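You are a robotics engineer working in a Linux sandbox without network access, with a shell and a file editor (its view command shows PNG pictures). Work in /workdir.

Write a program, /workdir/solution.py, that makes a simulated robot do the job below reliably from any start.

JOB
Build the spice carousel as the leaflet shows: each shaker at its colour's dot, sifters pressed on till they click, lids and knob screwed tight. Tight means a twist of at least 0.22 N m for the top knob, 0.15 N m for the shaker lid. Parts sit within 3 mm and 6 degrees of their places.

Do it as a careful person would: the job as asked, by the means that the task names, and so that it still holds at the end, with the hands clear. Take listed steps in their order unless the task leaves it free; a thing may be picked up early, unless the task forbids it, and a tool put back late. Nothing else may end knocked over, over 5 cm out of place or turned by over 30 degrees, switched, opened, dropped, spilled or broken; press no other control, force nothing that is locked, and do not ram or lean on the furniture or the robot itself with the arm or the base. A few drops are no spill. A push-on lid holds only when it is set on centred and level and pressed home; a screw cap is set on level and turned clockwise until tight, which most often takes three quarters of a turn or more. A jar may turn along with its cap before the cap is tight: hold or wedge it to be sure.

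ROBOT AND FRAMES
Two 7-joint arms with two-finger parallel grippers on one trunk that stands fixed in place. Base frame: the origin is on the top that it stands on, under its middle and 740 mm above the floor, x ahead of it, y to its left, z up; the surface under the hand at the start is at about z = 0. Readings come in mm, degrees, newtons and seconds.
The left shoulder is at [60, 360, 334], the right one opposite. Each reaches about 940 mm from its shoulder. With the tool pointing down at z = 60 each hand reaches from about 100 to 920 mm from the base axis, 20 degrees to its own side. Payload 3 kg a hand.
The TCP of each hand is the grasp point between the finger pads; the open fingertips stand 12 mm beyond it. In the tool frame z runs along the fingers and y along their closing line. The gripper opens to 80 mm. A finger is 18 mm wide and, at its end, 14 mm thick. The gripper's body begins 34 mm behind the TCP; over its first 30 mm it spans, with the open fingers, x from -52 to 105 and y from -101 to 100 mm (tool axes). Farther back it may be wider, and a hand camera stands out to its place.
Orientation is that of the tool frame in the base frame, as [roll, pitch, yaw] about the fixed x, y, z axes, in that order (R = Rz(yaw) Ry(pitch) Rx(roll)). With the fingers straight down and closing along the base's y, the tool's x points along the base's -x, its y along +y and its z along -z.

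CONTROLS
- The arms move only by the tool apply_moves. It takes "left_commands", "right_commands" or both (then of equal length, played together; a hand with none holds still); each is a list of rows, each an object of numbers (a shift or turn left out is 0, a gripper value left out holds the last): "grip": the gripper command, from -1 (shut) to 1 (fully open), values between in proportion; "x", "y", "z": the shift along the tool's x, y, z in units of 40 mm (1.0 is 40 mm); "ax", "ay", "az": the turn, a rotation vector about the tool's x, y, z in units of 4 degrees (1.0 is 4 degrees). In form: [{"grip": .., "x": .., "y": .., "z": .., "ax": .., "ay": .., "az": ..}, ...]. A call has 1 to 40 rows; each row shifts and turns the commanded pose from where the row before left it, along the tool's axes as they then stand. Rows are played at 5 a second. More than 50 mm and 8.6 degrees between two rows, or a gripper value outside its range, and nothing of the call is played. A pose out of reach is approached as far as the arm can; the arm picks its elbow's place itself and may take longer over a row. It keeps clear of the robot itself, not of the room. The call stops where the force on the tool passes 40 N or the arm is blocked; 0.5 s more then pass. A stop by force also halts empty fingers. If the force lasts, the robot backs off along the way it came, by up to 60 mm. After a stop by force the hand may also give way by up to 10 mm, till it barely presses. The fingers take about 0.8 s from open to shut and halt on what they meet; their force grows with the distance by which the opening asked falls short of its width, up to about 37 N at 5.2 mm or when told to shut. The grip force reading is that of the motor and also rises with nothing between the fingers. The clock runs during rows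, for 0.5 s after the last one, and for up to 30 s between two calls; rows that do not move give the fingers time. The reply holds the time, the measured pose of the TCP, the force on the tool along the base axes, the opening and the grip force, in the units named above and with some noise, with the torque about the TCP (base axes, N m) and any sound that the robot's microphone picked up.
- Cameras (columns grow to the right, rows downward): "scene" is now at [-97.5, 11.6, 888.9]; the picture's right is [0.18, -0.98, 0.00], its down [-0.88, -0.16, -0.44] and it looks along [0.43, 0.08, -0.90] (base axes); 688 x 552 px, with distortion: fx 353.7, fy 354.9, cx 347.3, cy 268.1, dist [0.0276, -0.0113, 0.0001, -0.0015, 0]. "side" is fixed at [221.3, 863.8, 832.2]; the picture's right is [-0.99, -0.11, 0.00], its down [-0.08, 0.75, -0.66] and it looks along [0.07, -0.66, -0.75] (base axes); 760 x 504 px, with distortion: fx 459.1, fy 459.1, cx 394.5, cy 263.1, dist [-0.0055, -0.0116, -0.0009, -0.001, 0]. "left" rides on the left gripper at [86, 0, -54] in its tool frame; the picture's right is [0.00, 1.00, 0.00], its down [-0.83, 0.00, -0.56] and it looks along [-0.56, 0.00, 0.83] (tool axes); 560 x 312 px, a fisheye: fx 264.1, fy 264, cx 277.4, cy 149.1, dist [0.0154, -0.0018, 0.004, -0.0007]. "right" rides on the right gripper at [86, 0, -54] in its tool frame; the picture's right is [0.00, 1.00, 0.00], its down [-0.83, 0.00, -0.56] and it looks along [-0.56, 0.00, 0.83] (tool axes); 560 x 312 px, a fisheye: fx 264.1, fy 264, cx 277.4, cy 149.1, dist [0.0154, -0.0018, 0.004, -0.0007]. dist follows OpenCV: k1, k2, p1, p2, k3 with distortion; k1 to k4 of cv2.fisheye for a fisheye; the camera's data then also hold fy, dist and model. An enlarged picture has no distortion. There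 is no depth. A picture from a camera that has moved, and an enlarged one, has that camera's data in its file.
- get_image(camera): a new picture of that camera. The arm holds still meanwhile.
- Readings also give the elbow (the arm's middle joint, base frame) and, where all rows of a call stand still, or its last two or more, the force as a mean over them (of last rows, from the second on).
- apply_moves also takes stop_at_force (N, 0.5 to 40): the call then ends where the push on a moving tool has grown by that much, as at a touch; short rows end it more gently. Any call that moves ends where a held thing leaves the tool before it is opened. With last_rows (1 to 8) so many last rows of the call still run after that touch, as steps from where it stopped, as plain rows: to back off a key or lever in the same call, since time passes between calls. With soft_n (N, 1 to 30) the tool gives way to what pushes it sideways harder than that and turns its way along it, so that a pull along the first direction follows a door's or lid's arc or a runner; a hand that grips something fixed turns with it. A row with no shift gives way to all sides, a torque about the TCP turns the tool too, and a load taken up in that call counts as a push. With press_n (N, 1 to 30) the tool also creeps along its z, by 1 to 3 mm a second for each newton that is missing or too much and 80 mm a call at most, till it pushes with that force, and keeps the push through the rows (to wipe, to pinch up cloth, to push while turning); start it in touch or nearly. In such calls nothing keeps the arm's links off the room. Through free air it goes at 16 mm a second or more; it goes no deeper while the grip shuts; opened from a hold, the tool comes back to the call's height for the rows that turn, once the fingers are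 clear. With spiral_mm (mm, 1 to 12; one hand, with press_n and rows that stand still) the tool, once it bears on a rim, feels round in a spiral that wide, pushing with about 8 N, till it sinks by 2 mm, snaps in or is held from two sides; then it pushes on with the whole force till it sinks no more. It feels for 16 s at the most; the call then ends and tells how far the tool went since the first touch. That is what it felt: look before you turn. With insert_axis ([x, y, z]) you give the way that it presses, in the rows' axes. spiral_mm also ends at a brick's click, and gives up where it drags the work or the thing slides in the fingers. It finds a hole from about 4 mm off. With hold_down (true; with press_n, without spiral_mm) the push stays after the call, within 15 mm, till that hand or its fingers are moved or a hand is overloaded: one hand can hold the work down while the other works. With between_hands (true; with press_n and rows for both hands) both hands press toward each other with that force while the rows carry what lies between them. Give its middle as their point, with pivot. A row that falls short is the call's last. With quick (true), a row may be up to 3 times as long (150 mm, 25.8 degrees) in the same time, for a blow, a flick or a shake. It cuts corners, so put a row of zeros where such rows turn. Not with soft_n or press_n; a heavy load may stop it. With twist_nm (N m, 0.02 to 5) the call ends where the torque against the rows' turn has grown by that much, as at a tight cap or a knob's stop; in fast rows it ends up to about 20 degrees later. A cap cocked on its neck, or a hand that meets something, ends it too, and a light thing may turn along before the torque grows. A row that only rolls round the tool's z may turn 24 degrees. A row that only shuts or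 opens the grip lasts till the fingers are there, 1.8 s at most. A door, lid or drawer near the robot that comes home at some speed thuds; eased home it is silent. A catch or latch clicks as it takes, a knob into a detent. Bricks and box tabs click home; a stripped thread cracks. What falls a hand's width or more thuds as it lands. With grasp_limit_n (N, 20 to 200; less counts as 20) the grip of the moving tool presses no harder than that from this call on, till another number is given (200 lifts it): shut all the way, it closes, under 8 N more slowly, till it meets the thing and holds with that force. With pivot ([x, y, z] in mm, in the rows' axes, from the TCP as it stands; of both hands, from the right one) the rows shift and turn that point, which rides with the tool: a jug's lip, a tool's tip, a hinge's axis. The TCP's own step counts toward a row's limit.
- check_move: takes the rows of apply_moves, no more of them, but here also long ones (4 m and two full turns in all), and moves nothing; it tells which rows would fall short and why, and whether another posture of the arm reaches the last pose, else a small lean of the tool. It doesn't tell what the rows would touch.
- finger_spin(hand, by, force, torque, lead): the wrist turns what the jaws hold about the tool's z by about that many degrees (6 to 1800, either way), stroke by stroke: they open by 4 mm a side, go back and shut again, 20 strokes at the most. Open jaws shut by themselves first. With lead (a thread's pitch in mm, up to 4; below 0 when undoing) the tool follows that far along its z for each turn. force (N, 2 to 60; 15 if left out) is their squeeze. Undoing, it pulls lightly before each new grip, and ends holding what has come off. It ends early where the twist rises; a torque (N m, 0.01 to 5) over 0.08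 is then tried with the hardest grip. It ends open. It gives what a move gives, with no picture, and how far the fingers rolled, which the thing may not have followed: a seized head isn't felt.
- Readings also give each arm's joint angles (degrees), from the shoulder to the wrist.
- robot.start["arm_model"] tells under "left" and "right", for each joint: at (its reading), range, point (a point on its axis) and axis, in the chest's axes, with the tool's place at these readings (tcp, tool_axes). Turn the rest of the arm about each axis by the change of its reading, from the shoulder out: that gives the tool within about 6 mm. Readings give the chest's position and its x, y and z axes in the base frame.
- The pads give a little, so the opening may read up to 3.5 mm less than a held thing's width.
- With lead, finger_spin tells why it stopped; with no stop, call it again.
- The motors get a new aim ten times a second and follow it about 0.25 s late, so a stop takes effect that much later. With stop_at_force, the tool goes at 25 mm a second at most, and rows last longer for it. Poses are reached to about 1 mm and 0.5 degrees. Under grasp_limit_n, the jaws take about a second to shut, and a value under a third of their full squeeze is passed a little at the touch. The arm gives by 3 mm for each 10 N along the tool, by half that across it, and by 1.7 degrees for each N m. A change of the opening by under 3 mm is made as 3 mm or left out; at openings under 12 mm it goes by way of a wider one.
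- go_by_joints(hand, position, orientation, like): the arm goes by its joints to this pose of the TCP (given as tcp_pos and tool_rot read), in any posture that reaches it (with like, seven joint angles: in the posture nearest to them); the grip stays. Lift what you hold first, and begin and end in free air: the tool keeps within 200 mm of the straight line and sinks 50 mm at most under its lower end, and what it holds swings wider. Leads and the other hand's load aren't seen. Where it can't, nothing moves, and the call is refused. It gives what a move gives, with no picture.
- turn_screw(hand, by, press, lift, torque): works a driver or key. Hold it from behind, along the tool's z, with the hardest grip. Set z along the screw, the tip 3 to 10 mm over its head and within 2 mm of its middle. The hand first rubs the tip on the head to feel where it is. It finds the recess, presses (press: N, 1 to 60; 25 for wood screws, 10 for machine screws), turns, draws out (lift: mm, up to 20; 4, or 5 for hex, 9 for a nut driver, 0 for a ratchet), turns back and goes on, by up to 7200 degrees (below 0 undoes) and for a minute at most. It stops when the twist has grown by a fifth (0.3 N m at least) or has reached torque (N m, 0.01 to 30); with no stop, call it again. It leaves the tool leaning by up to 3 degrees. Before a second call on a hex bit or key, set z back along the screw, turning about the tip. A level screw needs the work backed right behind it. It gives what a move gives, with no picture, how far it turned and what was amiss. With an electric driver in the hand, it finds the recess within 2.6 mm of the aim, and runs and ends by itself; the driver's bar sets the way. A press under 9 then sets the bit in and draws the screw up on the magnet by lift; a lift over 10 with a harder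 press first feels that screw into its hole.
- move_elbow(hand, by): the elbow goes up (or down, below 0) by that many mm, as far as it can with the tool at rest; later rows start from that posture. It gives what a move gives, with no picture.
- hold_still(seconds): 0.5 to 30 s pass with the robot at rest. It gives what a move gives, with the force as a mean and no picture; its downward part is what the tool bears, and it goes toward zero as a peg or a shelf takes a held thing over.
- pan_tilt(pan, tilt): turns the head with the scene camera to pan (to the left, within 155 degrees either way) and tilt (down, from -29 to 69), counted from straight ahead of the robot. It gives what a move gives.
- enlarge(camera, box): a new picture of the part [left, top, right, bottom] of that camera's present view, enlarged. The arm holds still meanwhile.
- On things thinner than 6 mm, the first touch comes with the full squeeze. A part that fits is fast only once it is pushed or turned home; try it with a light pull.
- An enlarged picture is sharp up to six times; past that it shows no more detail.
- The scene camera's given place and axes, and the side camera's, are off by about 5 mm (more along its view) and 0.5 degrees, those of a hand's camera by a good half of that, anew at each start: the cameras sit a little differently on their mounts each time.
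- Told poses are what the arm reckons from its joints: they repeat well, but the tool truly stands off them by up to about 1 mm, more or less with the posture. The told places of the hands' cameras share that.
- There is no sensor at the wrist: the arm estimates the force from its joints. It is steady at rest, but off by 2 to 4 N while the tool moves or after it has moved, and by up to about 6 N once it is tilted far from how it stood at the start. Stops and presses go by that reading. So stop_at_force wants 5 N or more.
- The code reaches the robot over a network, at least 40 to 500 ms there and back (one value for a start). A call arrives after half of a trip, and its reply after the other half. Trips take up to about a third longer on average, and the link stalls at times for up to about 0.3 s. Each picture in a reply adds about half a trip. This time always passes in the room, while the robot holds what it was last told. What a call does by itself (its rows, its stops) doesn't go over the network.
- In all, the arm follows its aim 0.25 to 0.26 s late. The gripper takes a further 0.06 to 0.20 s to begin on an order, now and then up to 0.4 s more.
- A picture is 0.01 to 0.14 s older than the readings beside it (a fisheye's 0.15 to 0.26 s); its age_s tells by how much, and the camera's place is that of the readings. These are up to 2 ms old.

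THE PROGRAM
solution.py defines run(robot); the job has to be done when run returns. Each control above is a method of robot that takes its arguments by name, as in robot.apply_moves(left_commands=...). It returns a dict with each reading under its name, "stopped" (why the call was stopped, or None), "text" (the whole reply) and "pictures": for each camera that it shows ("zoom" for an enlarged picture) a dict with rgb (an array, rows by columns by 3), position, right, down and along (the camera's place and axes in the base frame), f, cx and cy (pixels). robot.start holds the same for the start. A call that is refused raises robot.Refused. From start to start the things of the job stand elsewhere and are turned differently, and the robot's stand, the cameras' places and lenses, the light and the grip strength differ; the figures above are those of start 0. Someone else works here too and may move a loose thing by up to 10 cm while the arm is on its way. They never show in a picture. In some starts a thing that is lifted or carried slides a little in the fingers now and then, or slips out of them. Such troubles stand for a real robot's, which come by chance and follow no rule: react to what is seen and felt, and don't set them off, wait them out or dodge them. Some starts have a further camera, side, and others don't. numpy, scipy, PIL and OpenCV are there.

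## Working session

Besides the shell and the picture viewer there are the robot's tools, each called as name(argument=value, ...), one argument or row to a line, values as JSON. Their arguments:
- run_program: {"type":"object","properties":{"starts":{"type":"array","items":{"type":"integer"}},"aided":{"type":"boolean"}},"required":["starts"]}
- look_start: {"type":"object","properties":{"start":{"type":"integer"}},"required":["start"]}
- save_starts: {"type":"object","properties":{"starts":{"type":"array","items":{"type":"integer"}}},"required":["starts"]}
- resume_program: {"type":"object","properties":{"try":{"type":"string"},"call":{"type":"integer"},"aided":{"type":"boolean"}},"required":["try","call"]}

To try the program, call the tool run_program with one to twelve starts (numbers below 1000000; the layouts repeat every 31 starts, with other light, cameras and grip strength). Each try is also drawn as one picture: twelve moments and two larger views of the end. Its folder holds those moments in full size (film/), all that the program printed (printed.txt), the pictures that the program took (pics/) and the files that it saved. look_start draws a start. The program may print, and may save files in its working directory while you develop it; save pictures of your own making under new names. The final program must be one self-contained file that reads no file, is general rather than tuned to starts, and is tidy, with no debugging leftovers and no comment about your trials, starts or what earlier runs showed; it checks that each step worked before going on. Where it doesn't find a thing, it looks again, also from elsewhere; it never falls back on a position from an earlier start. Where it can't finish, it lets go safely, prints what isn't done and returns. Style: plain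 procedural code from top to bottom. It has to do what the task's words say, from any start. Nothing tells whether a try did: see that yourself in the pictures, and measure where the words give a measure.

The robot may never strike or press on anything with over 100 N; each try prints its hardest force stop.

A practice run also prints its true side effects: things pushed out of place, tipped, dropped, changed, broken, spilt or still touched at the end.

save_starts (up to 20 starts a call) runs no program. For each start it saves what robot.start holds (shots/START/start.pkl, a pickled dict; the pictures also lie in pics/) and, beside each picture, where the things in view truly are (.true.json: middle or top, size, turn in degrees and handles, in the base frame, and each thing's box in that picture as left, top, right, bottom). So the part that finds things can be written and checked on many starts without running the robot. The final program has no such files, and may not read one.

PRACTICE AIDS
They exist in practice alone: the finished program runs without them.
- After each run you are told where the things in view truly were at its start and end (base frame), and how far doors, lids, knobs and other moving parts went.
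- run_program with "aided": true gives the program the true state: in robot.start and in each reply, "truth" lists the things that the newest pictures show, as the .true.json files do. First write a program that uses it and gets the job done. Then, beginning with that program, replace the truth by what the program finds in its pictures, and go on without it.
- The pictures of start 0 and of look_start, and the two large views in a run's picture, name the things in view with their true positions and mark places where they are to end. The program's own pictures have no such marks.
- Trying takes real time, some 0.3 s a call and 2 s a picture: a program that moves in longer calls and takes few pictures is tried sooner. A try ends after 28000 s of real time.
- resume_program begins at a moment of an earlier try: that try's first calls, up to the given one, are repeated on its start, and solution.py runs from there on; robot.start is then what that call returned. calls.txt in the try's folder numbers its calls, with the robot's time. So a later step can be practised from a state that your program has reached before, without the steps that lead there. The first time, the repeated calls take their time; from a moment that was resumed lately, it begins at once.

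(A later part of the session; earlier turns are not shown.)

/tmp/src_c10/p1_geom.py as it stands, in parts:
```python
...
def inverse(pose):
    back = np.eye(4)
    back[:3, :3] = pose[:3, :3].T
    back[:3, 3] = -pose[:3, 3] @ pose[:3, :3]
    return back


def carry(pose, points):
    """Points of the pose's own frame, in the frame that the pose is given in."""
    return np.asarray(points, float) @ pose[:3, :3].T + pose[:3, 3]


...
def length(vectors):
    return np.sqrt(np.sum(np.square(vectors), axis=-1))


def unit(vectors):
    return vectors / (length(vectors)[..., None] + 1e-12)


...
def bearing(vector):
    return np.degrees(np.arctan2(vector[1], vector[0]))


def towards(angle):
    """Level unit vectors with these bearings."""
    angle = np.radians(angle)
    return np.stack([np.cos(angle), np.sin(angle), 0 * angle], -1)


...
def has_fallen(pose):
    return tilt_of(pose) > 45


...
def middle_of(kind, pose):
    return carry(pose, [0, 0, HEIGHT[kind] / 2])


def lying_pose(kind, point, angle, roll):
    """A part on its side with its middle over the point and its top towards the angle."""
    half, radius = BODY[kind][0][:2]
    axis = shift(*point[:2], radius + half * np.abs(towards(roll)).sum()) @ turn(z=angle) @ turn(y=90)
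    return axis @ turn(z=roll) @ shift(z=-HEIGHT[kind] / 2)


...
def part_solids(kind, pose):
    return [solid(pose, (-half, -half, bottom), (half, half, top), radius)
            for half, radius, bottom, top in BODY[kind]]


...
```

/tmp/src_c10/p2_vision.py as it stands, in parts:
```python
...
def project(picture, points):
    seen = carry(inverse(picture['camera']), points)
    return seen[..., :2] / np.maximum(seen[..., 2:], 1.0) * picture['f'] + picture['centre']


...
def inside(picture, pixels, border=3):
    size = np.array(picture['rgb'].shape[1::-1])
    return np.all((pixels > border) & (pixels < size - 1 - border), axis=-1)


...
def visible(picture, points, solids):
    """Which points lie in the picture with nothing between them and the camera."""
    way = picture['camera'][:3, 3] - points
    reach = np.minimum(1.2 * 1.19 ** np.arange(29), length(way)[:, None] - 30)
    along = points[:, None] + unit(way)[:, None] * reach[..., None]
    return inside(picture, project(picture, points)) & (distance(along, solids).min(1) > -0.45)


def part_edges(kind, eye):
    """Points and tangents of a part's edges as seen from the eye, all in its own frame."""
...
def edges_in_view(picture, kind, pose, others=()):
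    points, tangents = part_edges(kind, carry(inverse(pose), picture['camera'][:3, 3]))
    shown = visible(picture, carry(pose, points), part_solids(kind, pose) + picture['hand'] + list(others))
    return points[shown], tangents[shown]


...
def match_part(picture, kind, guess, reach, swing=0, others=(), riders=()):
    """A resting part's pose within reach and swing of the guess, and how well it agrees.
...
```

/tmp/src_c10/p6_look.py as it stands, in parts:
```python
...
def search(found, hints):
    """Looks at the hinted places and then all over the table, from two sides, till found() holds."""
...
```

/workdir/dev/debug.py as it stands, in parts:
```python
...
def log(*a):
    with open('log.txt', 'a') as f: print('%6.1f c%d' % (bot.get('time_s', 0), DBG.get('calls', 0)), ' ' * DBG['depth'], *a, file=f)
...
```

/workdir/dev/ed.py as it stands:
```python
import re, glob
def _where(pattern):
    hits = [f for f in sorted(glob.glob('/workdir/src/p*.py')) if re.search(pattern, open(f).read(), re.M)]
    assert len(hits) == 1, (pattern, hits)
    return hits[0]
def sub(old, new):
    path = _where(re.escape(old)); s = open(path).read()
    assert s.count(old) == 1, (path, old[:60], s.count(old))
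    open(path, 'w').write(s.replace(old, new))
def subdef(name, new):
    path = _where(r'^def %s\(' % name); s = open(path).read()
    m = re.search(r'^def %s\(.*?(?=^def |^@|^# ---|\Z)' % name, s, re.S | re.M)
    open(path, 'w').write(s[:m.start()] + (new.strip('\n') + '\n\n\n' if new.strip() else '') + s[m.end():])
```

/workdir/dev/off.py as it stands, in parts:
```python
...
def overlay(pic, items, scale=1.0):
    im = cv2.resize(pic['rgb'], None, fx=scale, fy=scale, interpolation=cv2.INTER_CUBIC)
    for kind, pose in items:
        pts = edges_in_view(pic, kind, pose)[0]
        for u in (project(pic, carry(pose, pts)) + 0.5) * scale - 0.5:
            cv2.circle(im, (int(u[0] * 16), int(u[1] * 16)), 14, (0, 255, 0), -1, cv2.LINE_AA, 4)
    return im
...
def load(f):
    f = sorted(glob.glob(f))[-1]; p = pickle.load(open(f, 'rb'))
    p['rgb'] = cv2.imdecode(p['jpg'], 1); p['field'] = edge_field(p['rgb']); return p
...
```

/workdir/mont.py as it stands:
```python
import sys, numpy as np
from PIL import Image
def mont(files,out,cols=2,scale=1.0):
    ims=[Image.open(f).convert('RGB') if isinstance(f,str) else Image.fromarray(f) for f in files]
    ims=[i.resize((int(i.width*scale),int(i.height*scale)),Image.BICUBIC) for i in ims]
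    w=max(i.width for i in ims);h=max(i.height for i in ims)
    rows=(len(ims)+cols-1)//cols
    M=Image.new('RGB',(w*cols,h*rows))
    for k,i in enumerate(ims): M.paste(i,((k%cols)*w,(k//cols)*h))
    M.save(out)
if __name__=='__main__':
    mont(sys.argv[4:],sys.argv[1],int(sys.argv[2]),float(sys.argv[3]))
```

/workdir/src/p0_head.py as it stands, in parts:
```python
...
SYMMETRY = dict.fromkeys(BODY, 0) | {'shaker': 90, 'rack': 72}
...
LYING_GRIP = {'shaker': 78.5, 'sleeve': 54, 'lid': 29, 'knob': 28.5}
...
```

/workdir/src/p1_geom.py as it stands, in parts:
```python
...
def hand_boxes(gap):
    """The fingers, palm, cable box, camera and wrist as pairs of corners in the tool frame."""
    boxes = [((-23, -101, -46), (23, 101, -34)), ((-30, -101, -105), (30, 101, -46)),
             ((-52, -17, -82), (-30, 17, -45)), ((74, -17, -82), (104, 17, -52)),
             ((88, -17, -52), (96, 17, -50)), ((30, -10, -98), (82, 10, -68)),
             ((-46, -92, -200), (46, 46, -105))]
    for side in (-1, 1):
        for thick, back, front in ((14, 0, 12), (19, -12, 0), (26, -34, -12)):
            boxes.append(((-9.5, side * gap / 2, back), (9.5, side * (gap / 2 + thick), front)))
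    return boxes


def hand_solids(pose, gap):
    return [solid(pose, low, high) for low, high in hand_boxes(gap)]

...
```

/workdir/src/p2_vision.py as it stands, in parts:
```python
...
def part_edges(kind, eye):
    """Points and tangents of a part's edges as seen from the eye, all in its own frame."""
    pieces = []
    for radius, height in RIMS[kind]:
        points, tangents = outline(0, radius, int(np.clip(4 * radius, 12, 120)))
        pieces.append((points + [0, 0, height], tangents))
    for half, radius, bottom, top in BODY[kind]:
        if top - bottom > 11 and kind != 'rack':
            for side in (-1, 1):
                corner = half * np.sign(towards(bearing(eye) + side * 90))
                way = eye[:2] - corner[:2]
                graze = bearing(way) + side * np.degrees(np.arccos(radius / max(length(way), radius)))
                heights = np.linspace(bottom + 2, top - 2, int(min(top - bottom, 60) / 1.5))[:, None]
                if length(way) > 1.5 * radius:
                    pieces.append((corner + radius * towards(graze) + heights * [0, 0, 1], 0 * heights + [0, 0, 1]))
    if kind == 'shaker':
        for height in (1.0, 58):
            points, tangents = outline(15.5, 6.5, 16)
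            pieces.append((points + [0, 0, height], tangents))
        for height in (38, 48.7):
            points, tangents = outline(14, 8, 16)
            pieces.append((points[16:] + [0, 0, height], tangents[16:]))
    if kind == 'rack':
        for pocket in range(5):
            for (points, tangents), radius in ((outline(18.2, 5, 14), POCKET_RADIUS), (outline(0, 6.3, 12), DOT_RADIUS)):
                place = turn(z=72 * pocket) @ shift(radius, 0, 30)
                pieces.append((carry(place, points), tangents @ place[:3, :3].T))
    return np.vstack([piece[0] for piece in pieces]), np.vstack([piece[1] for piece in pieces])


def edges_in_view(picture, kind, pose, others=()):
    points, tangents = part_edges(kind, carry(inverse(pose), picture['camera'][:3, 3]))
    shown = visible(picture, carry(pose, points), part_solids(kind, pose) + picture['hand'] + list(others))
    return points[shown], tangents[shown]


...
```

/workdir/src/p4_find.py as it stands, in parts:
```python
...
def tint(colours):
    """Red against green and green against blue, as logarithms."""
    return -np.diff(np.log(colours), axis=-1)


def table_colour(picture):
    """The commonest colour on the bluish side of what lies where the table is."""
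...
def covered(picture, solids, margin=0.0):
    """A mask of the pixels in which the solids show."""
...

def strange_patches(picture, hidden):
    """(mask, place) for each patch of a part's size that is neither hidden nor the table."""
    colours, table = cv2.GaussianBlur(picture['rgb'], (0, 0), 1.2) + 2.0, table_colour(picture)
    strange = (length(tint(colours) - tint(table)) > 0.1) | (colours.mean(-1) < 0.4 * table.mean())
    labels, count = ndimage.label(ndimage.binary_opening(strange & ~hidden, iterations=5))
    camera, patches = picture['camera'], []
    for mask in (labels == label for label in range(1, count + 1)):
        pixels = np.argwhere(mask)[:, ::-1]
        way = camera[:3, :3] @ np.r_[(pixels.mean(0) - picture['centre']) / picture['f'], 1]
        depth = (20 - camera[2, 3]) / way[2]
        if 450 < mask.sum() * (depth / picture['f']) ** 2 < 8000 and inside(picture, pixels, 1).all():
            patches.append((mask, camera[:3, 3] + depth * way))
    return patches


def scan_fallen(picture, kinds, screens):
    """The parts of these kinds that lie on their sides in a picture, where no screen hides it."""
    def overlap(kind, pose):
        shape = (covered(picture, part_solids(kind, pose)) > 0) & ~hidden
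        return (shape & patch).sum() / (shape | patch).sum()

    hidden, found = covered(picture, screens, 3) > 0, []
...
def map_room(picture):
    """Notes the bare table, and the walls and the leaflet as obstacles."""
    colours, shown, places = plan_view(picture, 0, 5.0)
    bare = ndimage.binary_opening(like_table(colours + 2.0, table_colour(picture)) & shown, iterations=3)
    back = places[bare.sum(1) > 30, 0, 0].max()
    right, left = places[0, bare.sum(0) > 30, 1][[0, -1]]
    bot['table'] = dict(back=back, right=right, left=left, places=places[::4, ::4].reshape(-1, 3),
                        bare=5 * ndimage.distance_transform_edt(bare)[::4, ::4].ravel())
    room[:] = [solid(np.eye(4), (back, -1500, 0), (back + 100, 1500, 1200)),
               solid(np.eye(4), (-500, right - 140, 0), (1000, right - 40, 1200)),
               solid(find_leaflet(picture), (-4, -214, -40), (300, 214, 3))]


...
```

```bash
cd /workdir && n=$(grep -n "shaker has slipped" runs/036_start36/log.txt | head -1 | cut -d: -f1) && sed -n "$((n)),$((n+26))p" runs/036_start36/log.txt | grep "take_in" | cut -c1-100; e=$(sed -n "$((n)),$((n+26))p" runs/036_start36/log.txt | grep -o "take_in -> e[0-9]*" | head -6 | sed 's/.*e//' | sed 's/^0*//' | tr '\n' ' '); dev/show 036_start36 $e plain
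```

```text
1230.3 c547   take_in -> e125 shaker(620,-161) shaker(442,-305) sifter(339,-141) lid(419,-180) lid(3
1246.0 c550   take_in -> e126 shaker(443,-305) shaker(619,-161) sifter(339,-141) lid(357,-229) lid(4
1263.0 c553   take_in -> e127 shaker(620,-161) shaker(443,-305) sifter(339,-141) lid(421,-181) lid(3
1283.5 c556   take_in -> e128 shaker(443,-305) shaker(619,-161) sifter(339,-141) lid(358,-229) lid(4
1300.2 c559   take_in -> e129 shaker(620,-161) lid(421,-181) shaker(497,-260) | 13 loose
1325.9 c562   take_in -> e130 shaker(619,-161) shaker(442,-305) sifter(338,-141) lid(357,-230) lid(4
1341.3 c565   take_in -> e131 shaker(620,-161) shaker(443,-305) sifter(339,-142) lid(421,-181) lid(3
1361.7 c568   take_in -> e132 shaker(443,-305) shaker(619,-161) sifter(338,-141) lid(420,-180) lid(3
1386.0 c573   take_in -> e133  | 13 loose
```

View /workdir/v/a.png

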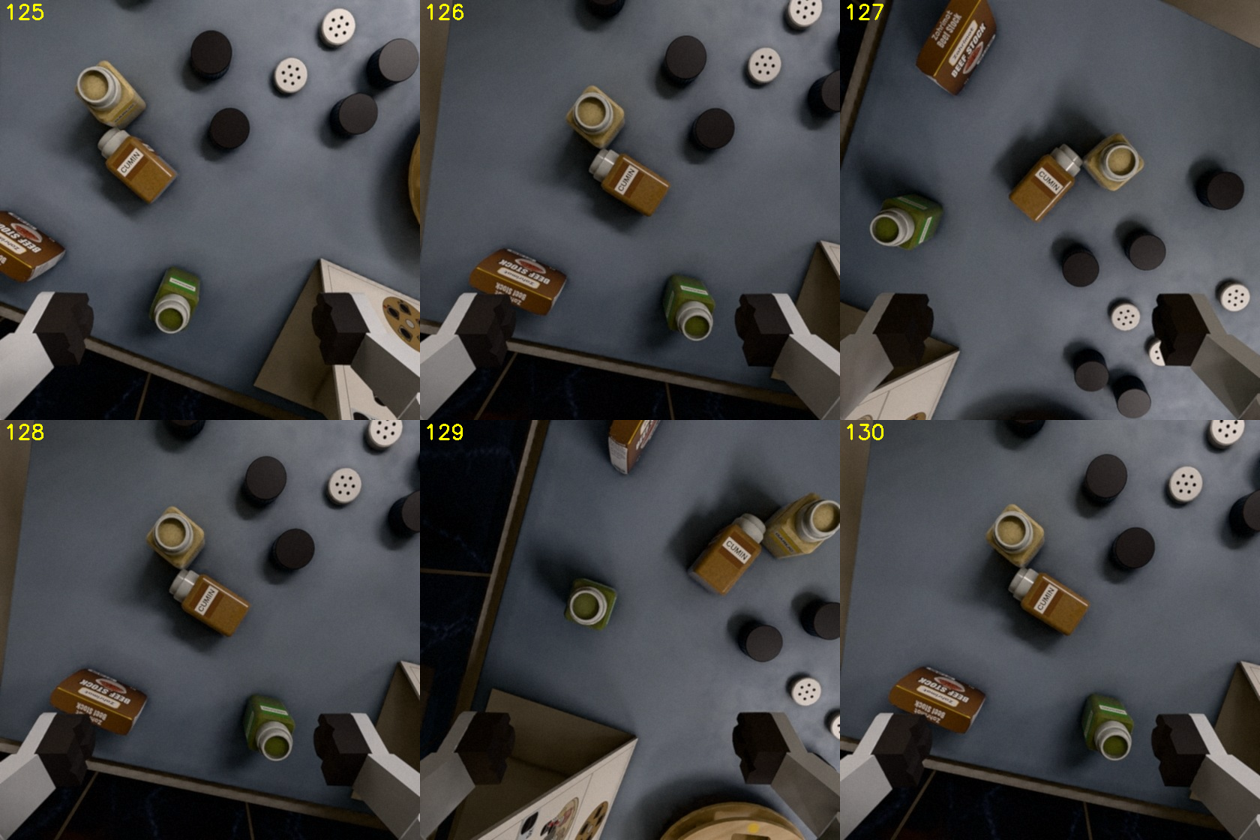

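```bash
cd /workdir && cat > /tmp/fall1.py <<'F'
exec(open('/workdir/dev/off.py').read())
ims=[]
for n in (125,126,127,129,132,133):
    p=load('/workdir/runs/036_start36/e%03d_wide.pkl'%n)
    screens=p['room']+p['hand']+[s for k,q in p['items'] if not has_fallen(q) for s in part_solids(k,q)]
    hidden=covered(p,screens,3)>0
    colours, table = cv2.GaussianBlur(p['rgb'], (0, 0), 1.2) + 2.0, table_colour(p)
    a=(length(tint(colours) - tint(table)) > 0.1); b=(colours.mean(-1) < 0.4 * table.mean())
    im=(p['rgb']*1.5).clip(0,255).astype(np.uint8)
    im[a&~hidden,0]=200; im[b&~hidden,2]=255
    for m,pl in strange_patches(p,hidden):
        im[m^ndimage.binary_erosion(m,iterations=2)]=(0,255,0); print(n,pl.round(),m.sum())
    ims.append(im)
mont(ims,'/workdir/v/a.png',3,0.7)
F
python3 /tmp/fall1.py
```

```text
125 [ 500. -268.   20.] 8009
125 [659.  -4.  20.] 6667
125 [ 678. -178.   20.] 548
126 [ 500. -270.   20.] 9086
126 [ 664. -184.   20.] 1053
126 [ 816. -338.   20.] 534
127 [ 501. -271.   20.] 9319
127 [ 665. -182.   20.] 1628
127 [393.  13.  20.] 1366
129 [ 502. -268.   20.] 9390
129 [ 669. -174.   20.] 1984
129 [639.  -8.  20.] 6310
129 [430.  48.  20.] 2914
132 [ 500. -270.   20.] 8998
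132 [ 666. -184.   20.] 1336
132 [ 817. -338.   20.] 719
133 [418.  33.  20.] 5028
```

View /workdir/v/a.png

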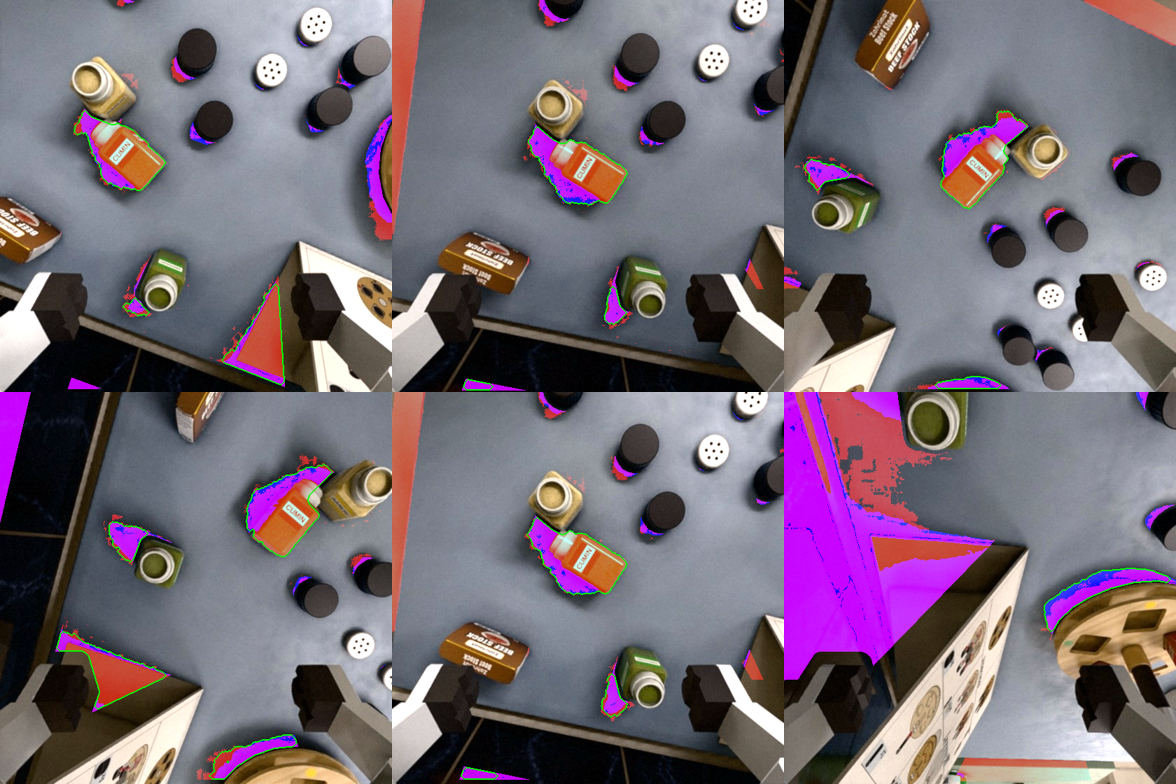

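```bash
cd /workdir && grep -H "scan_fallen" runs/*/log.txt | grep -v "\[\]$" | sed 's#runs/##; s#/log.txt:# #' | awk '{k=$1; c[k]++; l[k]=$0} END{for(k in c) print c[k], l[k]}' | sort -k2 | cut -c1-170; n=$(grep -n "sleeve has slipped" runs/036_start34/log.txt | head -1 | cut -d: -f1) && sed -n "$((n)),$((n+44))p" runs/036_start34/log.txt | grep -v "fit_in_hand\|touch\|take ->" | cut -c1-170
```

```text
3 029_start7  614.3 c345   scan_fallen ['sleeve'] [('sleeve', array([497., 189.,  14.]), 78, 713)]
2 030_start9  904.2 c450   scan_fallen ['shaker'] [('shaker', array([490., -77.,  22.]), -70, 620)]
2 034_start7  271.3 c133  scan_fallen ['shaker'] [('shaker', array([440., 100.,  27.]), 176, 587)]
2 035_start4  991.3 c519   scan_fallen ['shaker'] [('shaker', array([ 500., -311.,   26.]), 156, 591)]
6 036_start34  585.0 c280   scan_fallen ['sleeve'] [('sleeve', array([453., 483.,  13.]), 160, 507)]
24 036_start36 2994.1 c821   scan_fallen ['shaker'] [('shaker', array([ 497., -260.,   24.]), -109, 893)]
 456.3 c220   !! bring Setback('the sleeve has slipped out of the fingers')
 456.3 c220  recover 
 456.3 c220   lose_sight_of sleeve [456.8 299.8  70.3]
 459.3 c222  find_carousel 
 471.2 c229   locate -> e060 rack (355.9 146.2 21.7 y-6.3 t0.0) was (355.9 146.9 23.3 y-6.1 t0.0) w 0.81
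 471.2 c229   spice_of -> oregano [0.28, 0.85, 0.33]
 471.2 c229   spice_of -> paprika [1.13, 0.69, 0.12]
 471.2 c229   spice_of -> cumin [0.55, 0.42, 0.31]
 471.2 c229   spice_of -> chilli [0.92, 0.3, 0.35]
 471.2 c229   spice_of -> garlic [1.17, 1.17, 0.15]
 471.2 c229   read_dots -> {'oregano': 0, 'paprika': 1, 'cumin': 2, 'chilli': 3, 'garlic': 4}
 471.2 c229  next_part =========== sleeve
 477.2 c232   scan_fallen ['sleeve'] [('sleeve', array([492., 286.,  13.]), 158, 492)]
 477.2 c232   take_in -> e061 sleeve(492,286) | 17 loose
 490.8 c238   scan_fallen ['sleeve'] [('sleeve', array([491., 285.,  13.]), 159, 527)]
 490.8 c238   take_in -> e062 sleeve(491,285) | 17 loose
 490.8 c238   set_aside sleeve (519.4 274.4 12.9 y158.5 t90.0)
 490.8 c238    plan_carry -> sleeve [491.5 285.4  12.9] None
 490.8 c238    plan_carry -> sleeve [491.5 285.4  12.9] ('left', '(469.2 294.2 18.8 h158.5 l0.0)', '(460.0 480.0 0.0 y0.0 t0.0)')
 490.8 c238    take left sleeve
 503.8 c241     locate -> e063 sleeve (519.9 275.3 12.6 y159.0 t90.0) was (519.4 274.4 12.9 y158.5 t90.0) w 0.78
 512.1 c245    put_down left [460. 480.]
 537.9 c257   lose_sight_of sleeve [460.  480.   12.9]
 537.9 c257   scan_fallen ['sleeve'] [('sleeve', array([461., 479.,  13.]), 158, 523)]
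 537.9 c257   take_in -> e066 sleeve(461,479) | 17 loose
 541.0 c259   scan_fallen ['sleeve'] [('sleeve', array([461., 479.,  13.]), 158, 525)]
 541.0 c259   take_in -> e067 sleeve(461,479) | 17 loose
 541.0 c259   set_aside sleeve (489.3 468.0 13.3 y158.4 t90.0)
 541.0 c259    plan_carry -> sleeve [461.4 479.   13.3] ('left', '(439.1 487.8 16.2 h158.4 l25.0)', '(500.0 520.0 0.0 y0.0 t0.0)')
 541.0 c259    take left sleeve
 550.3 c262     locate -> e068 sleeve (489.1 468.8 12.8 y158.4 t90.0) was (489.3 468.0 13.3 y158.4 t90.0) w 0.77
 558.4 c266      . row 5 (left hand): the held thing left the tool  (416.0 497.7 75.0 h158.4 l24.8) F [-0.9, 1.4, -1.6] M [-0.12, -0.2, -0.07] gap 0.0
 558.4 c266    !! set_aside Setback('the sleeve has slipped out of the fingers')
 558.4 c266  recover 
 558.4 c266   lose_sight_of sleeve [465.4 478.   70.4]
 561.2 c268  find_carousel 
 571.5 c273   locate -> e070 rack (355.9 146.4 21.8 y-6.3 t0.0) was (355.9 146.2 23.3 y-6.3 t0.0) w 0.82
 571.5 c273   spice_of -> oregano [0.28, 0.84, 0.32]
 571.5 c273   spice_of -> paprika [1.15, 0.7, 0.14]
```

```bash
cd /workdir && python3 - <<'F'
exec(open('/workdir/dev/ed.py').read())
subdef('strange_patches','''def strange_patches(picture, hidden):
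    """(weights, place) for each patch of a part's size that is neither hidden nor the table.

    What may be a mere shadow weighs little.
    """
    colours, table = cv2.GaussianBlur(picture['rgb'], (0, 0), 1.2) + 2.0, table_colour(picture)
    hue, brightness = length(tint(colours) - tint(table)), colours.mean(-1) / table.mean()
    labels, count = ndimage.label(ndimage.binary_opening(((hue > 0.1) | (brightness < 0.4)) & ~hidden, iterations=5))
    camera, patches = picture['camera'], []
    for label in range(1, count + 1):
        weights = (labels == label) * np.where((hue < 0.4) & (brightness < 0.55), 0.25, 1)
        middle = np.array(ndimage.center_of_mass(weights)[::-1])
        way = camera[:3, :3] @ np.r_[(middle - picture['centre']) / picture['f'], 1]
        depth = (20 - camera[2, 3]) / way[2]
        area = (depth / picture['f']) ** 2
        if 450 < area * np.count_nonzero(weights) and area * weights.sum() < 8000 and inside(picture, middle, 25):
            patches.append((weights, camera[:3, 3] + depth * way))
    return patches
''')
sub("""        return (shape & patch).sum() / (shape | patch).sum()
""","""        return np.count_nonzero(patch[shape]) / (shape.sum() + patch[~shape].sum() + 1)
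""")
F
cat > /tmp/fall2.py <<'F'
exec(open('/workdir/dev/off.py').read())
import re
def cands(picture,kinds,screens):
    def overlap(kind, pose):
        shape = (covered(picture, part_solids(kind, pose)) > 0) & ~hidden
        return np.count_nonzero(patch[shape]) / (shape.sum() + patch[~shape].sum() + 1)
    hidden, found = covered(picture, screens, 3) > 0, []
    for patch, place in strange_patches(picture, hidden):
        for kind in kinds:
            fits=[]
            guesses = [lying_pose(kind, place, angle, roll) for angle in range(0, 360, 12) for roll in range(0, SYMMETRY[kind] or 1, 23)]
            for guess in sorted(guesses, key=lambda guess: -overlap(kind, guess))[:len(guesses) // 5]:
                pose, worth = match_part(picture, kind, guess, 14, 0, screens); o=overlap(kind,pose)
                fits.append((worth*o,worth,o,kind,pose))
            found.append(max(fits,key=lambda f:f[0]))
    return found
jobs=[]
for run,ns in {'036_start36':(125,126,127,129,131,132,133,134,135),'036_start34':(61,62,66,67),'035_start4':(122,123)}.items(): jobs+=[(run,n) for n in ns]
for run in ('030_start9','034_start7','029_start7'):
    L=open('/workdir/runs/%s/log.txt'%run).read().splitlines()
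    for i,l in enumerate(L):
        if 'scan_fallen' in l and not l.endswith('[]'): jobs.append((run,int(re.search(r'-> e(\d+)',L[i+1])[1])))
rng=np.random.default_rng(0)
fs=[f for f in sorted(glob.glob('/workdir/runs/03[56]_*/e*_wide.pkl')) if 'start36' not in f and int(f.split('/')[-1][1:4])>45]
for f in rng.choice(fs,36,replace=False): jobs.append((f.split('/')[-2],int(f.split('/')[-1][1:4])))
out=[]
for run,n in jobs[int(sys.argv[1])::2]:
    p=load('/workdir/runs/%s/e%03d_wide.pkl'%(run,n))
    screens=p['room']+p['hand']+[s for k,q in p['items'] if not has_fallen(q) for s in part_solids(k,q)]
    t=time.time()
    for c in cands(p,list(LYING_GRIP),screens): out.append((run,n,*c))
pickle.dump(out,open('/tmp/fall2_%s.pkl'%sys.argv[1],'wb'))
F
export OMP_NUM_THREADS=1; time (python3 /tmp/fall2.py 0 & python3 /tmp/fall2.py 1 & wait)
cat > /tmp/fall3.py <<'F'
exec(open('/workdir/dev/off.py').read())
o=sorted(pickle.load(open('/tmp/fall2_0.pkl','rb'))+pickle.load(open('/tmp/fall2_1.pkl','rb')),key=lambda c:-c[2]); print(len(o))
ims=[]
for run,n,s,w,ov,kind,pose in o[:72]:
    p=load('/workdir/runs/%s/e%03d_wide.pkl'%(run,n)); im=(p['rgb']*1.3).clip(0,255).astype(np.uint8)
    for u in project(p,carry(pose,edges_in_view(p,kind,pose)[0][::3])): cv2.circle(im,(int(u[0]*16),int(u[1]*16)),12,(0,255,0),-1,cv2.LINE_AA,4)
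    x,y=project(p,middle_of(kind,pose)).astype(int); h=70
    im=cv2.copyMakeBorder(im,300,300,300,300,cv2.BORDER_CONSTANT)[y+300-h:y+300+h,x+300-h:x+300+h].copy()
    cv2.putText(im,'%s %d %s'%(run[9:],n,kind),(2,12),0,0.42,(255,255,0),1); cv2.putText(im,'%.2f=%.2fx%.2f'%(s,w,ov),(2,135),0,0.45,(255,255,0),1); ims.append(im)
mont(ims,'/workdir/v/a.png',9,1.0)
F
python3 /tmp/fall3.py
```

```text
272
real	4m25.771s
user	7m50.645s
sys	0m0.212s
```

View /workdir/v/a.png

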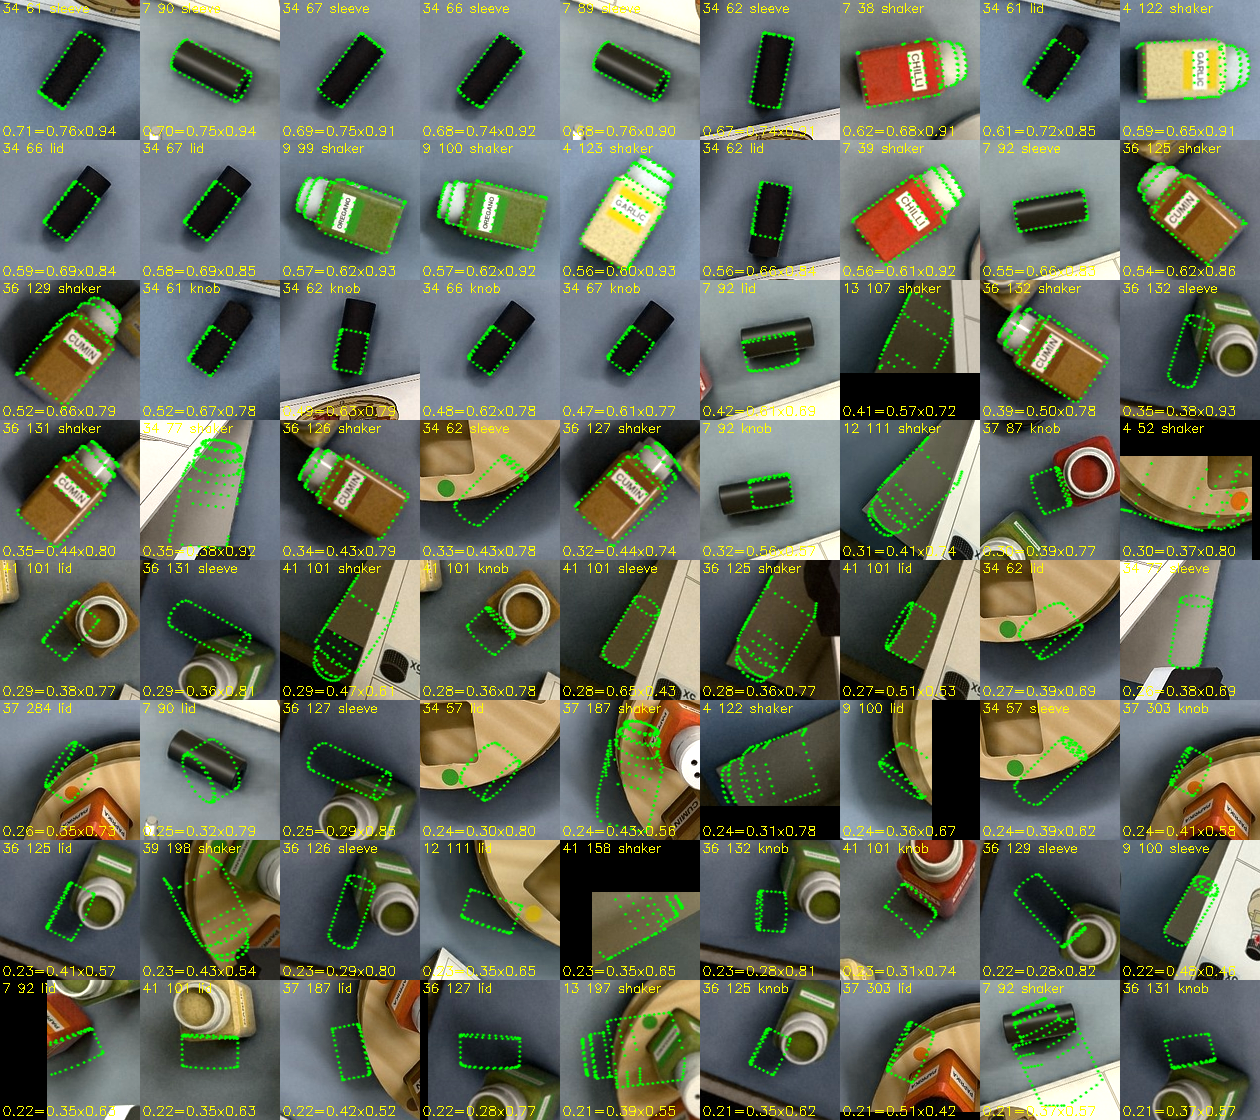

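```bash
cd /workdir && cat > /tmp/fall4.py <<'F'
exec(open('/workdir/dev/off.py').read())
o=sorted(pickle.load(open('/tmp/fall2_0.pkl','rb'))+pickle.load(open('/tmp/fall2_1.pkl','rb')),key=lambda c:-c[2])
for run,n,s,w,ov,kind,pose in o:
    if kind!='shaker' or (run,n) not in [('036_start36',k) for k in(125,126,127,129,131,132)]+[('035_start4',122),('035_start4',123),('034_start7',38),('034_start7',39),('030_start9',99),('030_start9',100)] or s<0.31: continue
    p=load('/workdir/runs/%s/e%03d_wide.pkl'%(run,n))
    screens=p['room']+p['hand']+[s for k,q in p['items'] if not has_fallen(q) for s in part_solids(k,q)]
    a=bearing(pose[:3,2]); res=[]
    for roll in (0,12,23,34,45,56,67,78):
        best=max((match_part(p,kind,lying_pose(kind,middle_of(kind,pose),a+d,roll),14,0,screens) for d in(-5,0,5)),key=lambda f:f[1])
        res.append('%d:%.2f(z%.0f)'%(roll,best[1],middle_of(kind,best[0])[2]))
    print(run,n,'%.2f'%w,middle_of(kind,pose).round(),round(a),*res)
F
OMP_NUM_THREADS=1 python3 /tmp/fall4.py
```

```text
034_start7 38 0.68 [441. 100.  22.] 177 0:0.68(z22) 12:0.68(z25) 23:0.65(z29) 34:0.60(z30) 45:0.51(z31) 56:0.58(z30) 67:0.63(z28) 78:0.66(z25)
035_start4 122 0.65 [ 502. -312.   28.] 156 0:0.64(z22) 12:0.66(z25) 23:0.63(z28) 34:0.59(z29) 45:0.42(z29) 56:0.61(z29) 67:0.64(z28) 78:0.67(z25)
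030_start9 99 0.62 [490. -77.  23.] -70 0:0.62(z23) 12:0.60(z25) 23:0.61(z27) 34:0.58(z28) 45:0.50(z29) 56:0.51(z30) 67:0.59(z28) 78:0.62(z26)
030_start9 100 0.62 [490. -77.  22.] -70 0:0.61(z22) 12:0.53(z25) 23:0.61(z27) 34:0.47(z28) 45:0.40(z28) 56:0.49(z28) 67:0.57(z27) 78:0.59(z26)
035_start4 123 0.60 [ 500. -311.   26.] 156 0:0.46(z23) 12:0.59(z25) 23:0.60(z28) 34:0.53(z28) 45:0.44(z29) 56:0.53(z28) 67:0.60(z27) 78:0.58(z25)
034_start7 39 0.61 [440. 100.  27.] 177 0:0.54(z23) 12:0.52(z26) 23:0.59(z28) 34:0.46(z29) 45:0.44(z29) 56:0.51(z29) 67:0.58(z27) 78:0.50(z26)
036_start36 125 0.62 [ 495. -260.   23.] -108 0:0.63(z23) 12:0.61(z26) 23:0.62(z27) 34:0.59(z29) 45:0.56(z30) 56:0.56(z31) 67:0.59(z29) 78:0.60(z27)
036_start36 129 0.66 [ 497. -260.   23.] -109 0:0.66(z23) 12:0.64(z27) 23:0.62(z29) 34:0.41(z28) 45:0.43(z29) 56:0.50(z28) 67:0.57(z27) 78:0.63(z26)
036_start36 132 0.50 [ 493. -259.   27.] -112 0:0.46(z23) 12:0.37(z26) 23:0.51(z28) 34:0.46(z29) 45:0.32(z29) 56:0.44(z29) 67:0.39(z28) 78:0.41(z26)
036_start36 131 0.44 [ 496. -260.   26.] -109 0:0.38(z23) 12:0.38(z25) 23:0.32(z27) 34:0.32(z29) 45:0.33(z28) 56:0.36(z28) 67:0.35(z27) 78:0.40(z26)
036_start36 126 0.43 [ 496. -260.   23.] -109 0:0.47(z22) 12:0.39(z26) 23:0.49(z27) 34:0.40(z28) 45:0.32(z28) 56:0.43(z29) 67:0.40(z28) 78:0.41(z26)
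036_start36 127 0.44 [ 493. -258.   28.] -114 0:0.39(z22) 12:0.35(z25) 23:0.42(z28) 34:0.32(z28) 45:0.32(z28) 56:0.36(z28) 67:0.38(z26) 78:0.42(z25)
```

```bash
cd /workdir && cat > /tmp/fall5.py <<'F'
exec(open('/workdir/dev/off.py').read())
ims=[]
for run,n,xy,a in [('036_start36',126,(496,-260),-109),('036_start36',131,(496,-260),-109),('036_start36',125,(496,-260),-109),('035_start4',123,(500,-311),156)]:
    p=load('/workdir/runs/%s/e%03d_wide.pkl'%(run,n))
    screens=p['room']+p['hand']+[s for k,q in p['items'] if not has_fallen(q) for s in part_solids(k,q)]
    pose,w=match_part(p,'shaker',lying_pose('shaker',xy,a,0),5,0,screens)
    im=overlay(dict(p,rgb=(p['rgb']*1.3).clip(0,255).astype(np.uint8)),[('shaker',pose)],3); x,y=(3*project(p,middle_of('shaker',pose))).astype(int); h=220
    im=im[y-h:y+h,x-h:x+h].copy(); cv2.putText(im,'%d %.2f'%(n,w),(2,20),0,0.7,(255,255,0),2); ims.append(im); print(n,w,middle_of('shaker',pose),pose[2,:3])
mont(ims,'/workdir/v/a.png',2,1.0)
F
OMP_NUM_THREADS=1 python3 /tmp/fall5.py
```

```text
126 0.4438034549290139 [ 496.07 -260.1    22.54] [-1.    0.06  0.  ]
131 0.3701471691943751 [ 497.42 -260.68   22.61] [-0.99 -0.13  0.  ]
125 0.6166826423856052 [ 495.29 -259.42   23.43] [-1.    0.07  0.  ]
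123 0.4458759970258046 [ 499.83 -311.21   22.85] [-1.   -0.02  0.  ]
```

View /workdir/v/a.png

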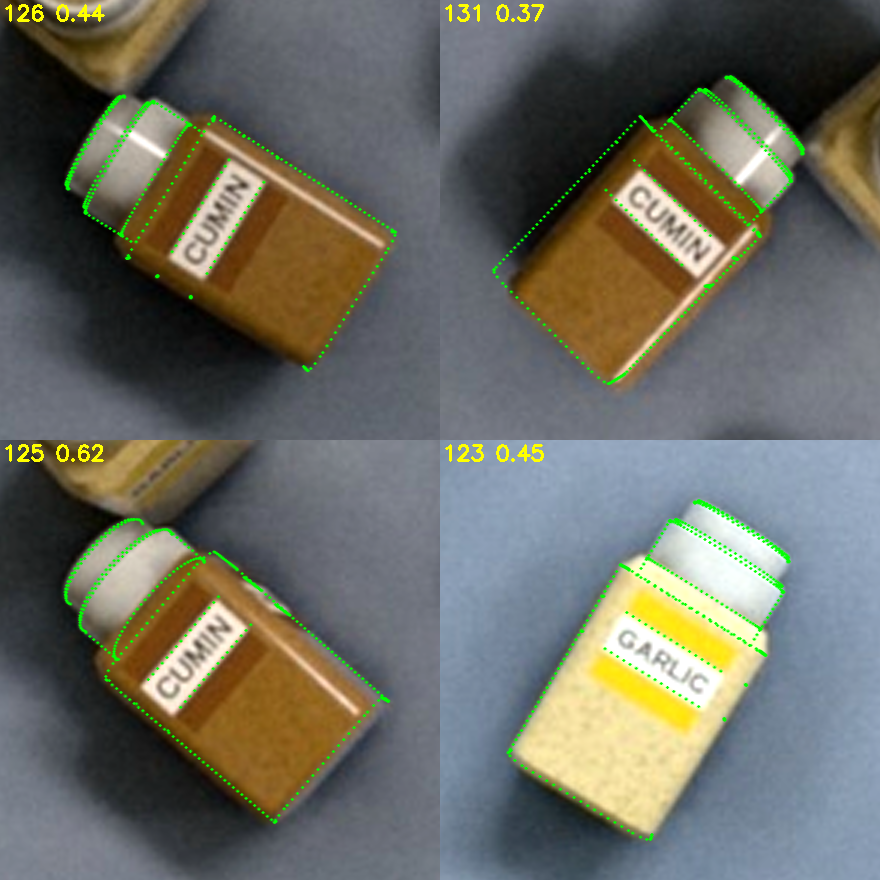

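```bash
cd /workdir && python3 - <<'F'
exec(open('/workdir/dev/ed.py').read())
sub("""            for side in (-1, 1):
                corner = half * np.sign(towards(bearing(eye) + side * 90))
                way = eye[:2] - corner[:2]
                graze = bearing(way) + side * np.degrees(np.arccos(radius / max(length(way), radius)))
                heights = np.linspace(bottom + 2, top - 2, int(min(top - bottom, 60) / 1.5))[:, None]
                if length(way) > 1.5 * radius:
                    pieces.append((corner + radius * towards(graze) + heights * [0, 0, 1], 0 * heights + [0, 0, 1]))
""","""            heights = np.linspace(bottom + 2, top - 2, int(min(top - bottom, 60) / 1.5))[:, None]
            for *corner, side in itertools.product({-half, half}, {-half, half}, [0], (-1, 1)):
                way = (eye - corner)[:2]
                graze = towards(bearing(way) + side * np.degrees(np.arccos(radius / max(length(way), radius))))
                if length(way) > 1.5 * radius and np.all(graze * corner >= 0):
                    pieces.append((corner + radius * graze + heights * [0, 0, 1], 0 * heights + [0, 0, 1]))
""")
sub("""    points, tangents = part_edges(kind, carry(inverse(pose), picture['camera'][:3, 3]))
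    shown = visible(picture, carry(pose, points), part_solids(kind, pose) + picture['hand'] + list(others))
    return points[shown], tangents[shown]
""","""    \"\"\"The edges that nothing hides, without the pieces of rims that are seen end on.\"\"\"
    eye = carry(inverse(pose), picture['camera'][:3, 3])
    points, tangents = part_edges(kind, eye)
    shown = visible(picture, carry(pose, points), part_solids(kind, pose) + picture['hand'] + list(others))
    shown &= np.abs(np.sum(tangents * unit(eye - points) * [1, 1, 0], 1)) < 0.85
    return points[shown], tangents[shown]
""")
sub("(-4, -214, -40), (300, 214, 3))]","(-4, -214, -130), (300, 214, 3))]")
F
sed -i "s/^    screens=p\['room'\]+/    into,half,rad=p['room'][2]; p['room'][2]=(shift(z=45)@into,half+[0,0,45],rad)\n    screens=p['room']+/" /tmp/fall2.py /tmp/fall4.py
export OMP_NUM_THREADS=1; python3 /tmp/fall4.py; time (python3 /tmp/fall2.py 0 & python3 /tmp/fall2.py 1 & wait); sed -i 's/o\[:72\]/o[:45]/' /tmp/fall3.py; python3 /tmp/fall3.py
```

```text
034_start7 38 0.68 [441. 100.  22.] 177 0:0.73(z23) 12:0.72(z26) 23:0.71(z27) 34:0.66(z30) 45:0.54(z30) 56:0.67(z28) 67:0.69(z27) 78:0.70(z25)
035_start4 122 0.65 [ 502. -312.   28.] 156 0:0.72(z22) 12:0.69(z24) 23:0.68(z26) 34:0.66(z29) 45:0.41(z28) 56:0.69(z28) 67:0.69(z27) 78:0.70(z25)
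030_start9 99 0.62 [490. -77.  23.] -70 0:0.74(z22) 12:0.70(z25) 23:0.68(z26) 34:0.67(z27) 45:0.51(z29) 56:0.56(z29) 67:0.71(z27) 78:0.73(z25)
030_start9 100 0.62 [490. -77.  22.] -70 0:0.76(z22) 12:0.74(z25) 23:0.71(z26) 34:0.67(z27) 45:0.46(z29) 56:0.52(z28) 67:0.71(z26) 78:0.75(z25)
035_start4 123 0.60 [ 500. -311.   26.] 156 0:0.78(z23) 12:0.77(z25) 23:0.75(z27) 34:0.62(z28) 45:0.48(z29) 56:0.68(z28) 67:0.76(z27) 78:0.78(z25)
034_start7 39 0.61 [440. 100.  27.] 177 0:0.78(z23) 12:0.77(z25) 23:0.74(z27) 34:0.55(z29) 45:0.51(z29) 56:0.70(z27) 67:0.75(z27) 78:0.76(z25)
036_start36 125 0.62 [ 495. -260.   23.] -108 0:0.71(z23) 12:0.68(z25) 23:0.65(z27) 34:0.62(z28) 45:0.50(z28) 56:0.57(z30) 67:0.69(z28) 78:0.71(z26)
036_start36 129 0.66 [ 497. -260.   23.] -109 0:0.68(z23) 12:0.69(z26) 23:0.67(z29) 34:0.42(z28) 45:0.46(z28) 56:0.60(z27) 67:0.61(z27) 78:0.63(z26)
036_start36 132 0.50 [ 493. -259.   27.] -112 0:0.68(z22) 12:0.66(z25) 23:0.66(z27) 34:0.60(z27) 45:0.36(z29) 56:0.47(z29) 67:0.66(z27) 78:0.71(z25)
036_start36 131 0.44 [ 496. -260.   26.] -109 0:0.66(z22) 12:0.62(z25) 23:0.61(z27) 34:0.44(z29) 45:0.36(z28) 56:0.55(z27) 67:0.67(z27) 78:0.70(z25)
036_start36 126 0.43 [ 496. -260.   23.] -109 0:0.70(z22) 12:0.68(z25) 23:0.66(z27) 34:0.60(z27) 45:0.37(z29) 56:0.46(z28) 67:0.67(z26) 78:0.71(z25)
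036_start36 127 0.44 [ 493. -258.   28.] -114 0:0.67(z22) 12:0.62(z25) 23:0.59(z27) 34:0.40(z29) 45:0.35(z28) 56:0.52(z27) 67:0.68(z26) 78:0.71(z25)
264
real	3m59.171s
user	6m49.008s
sys	0m0.202s
```

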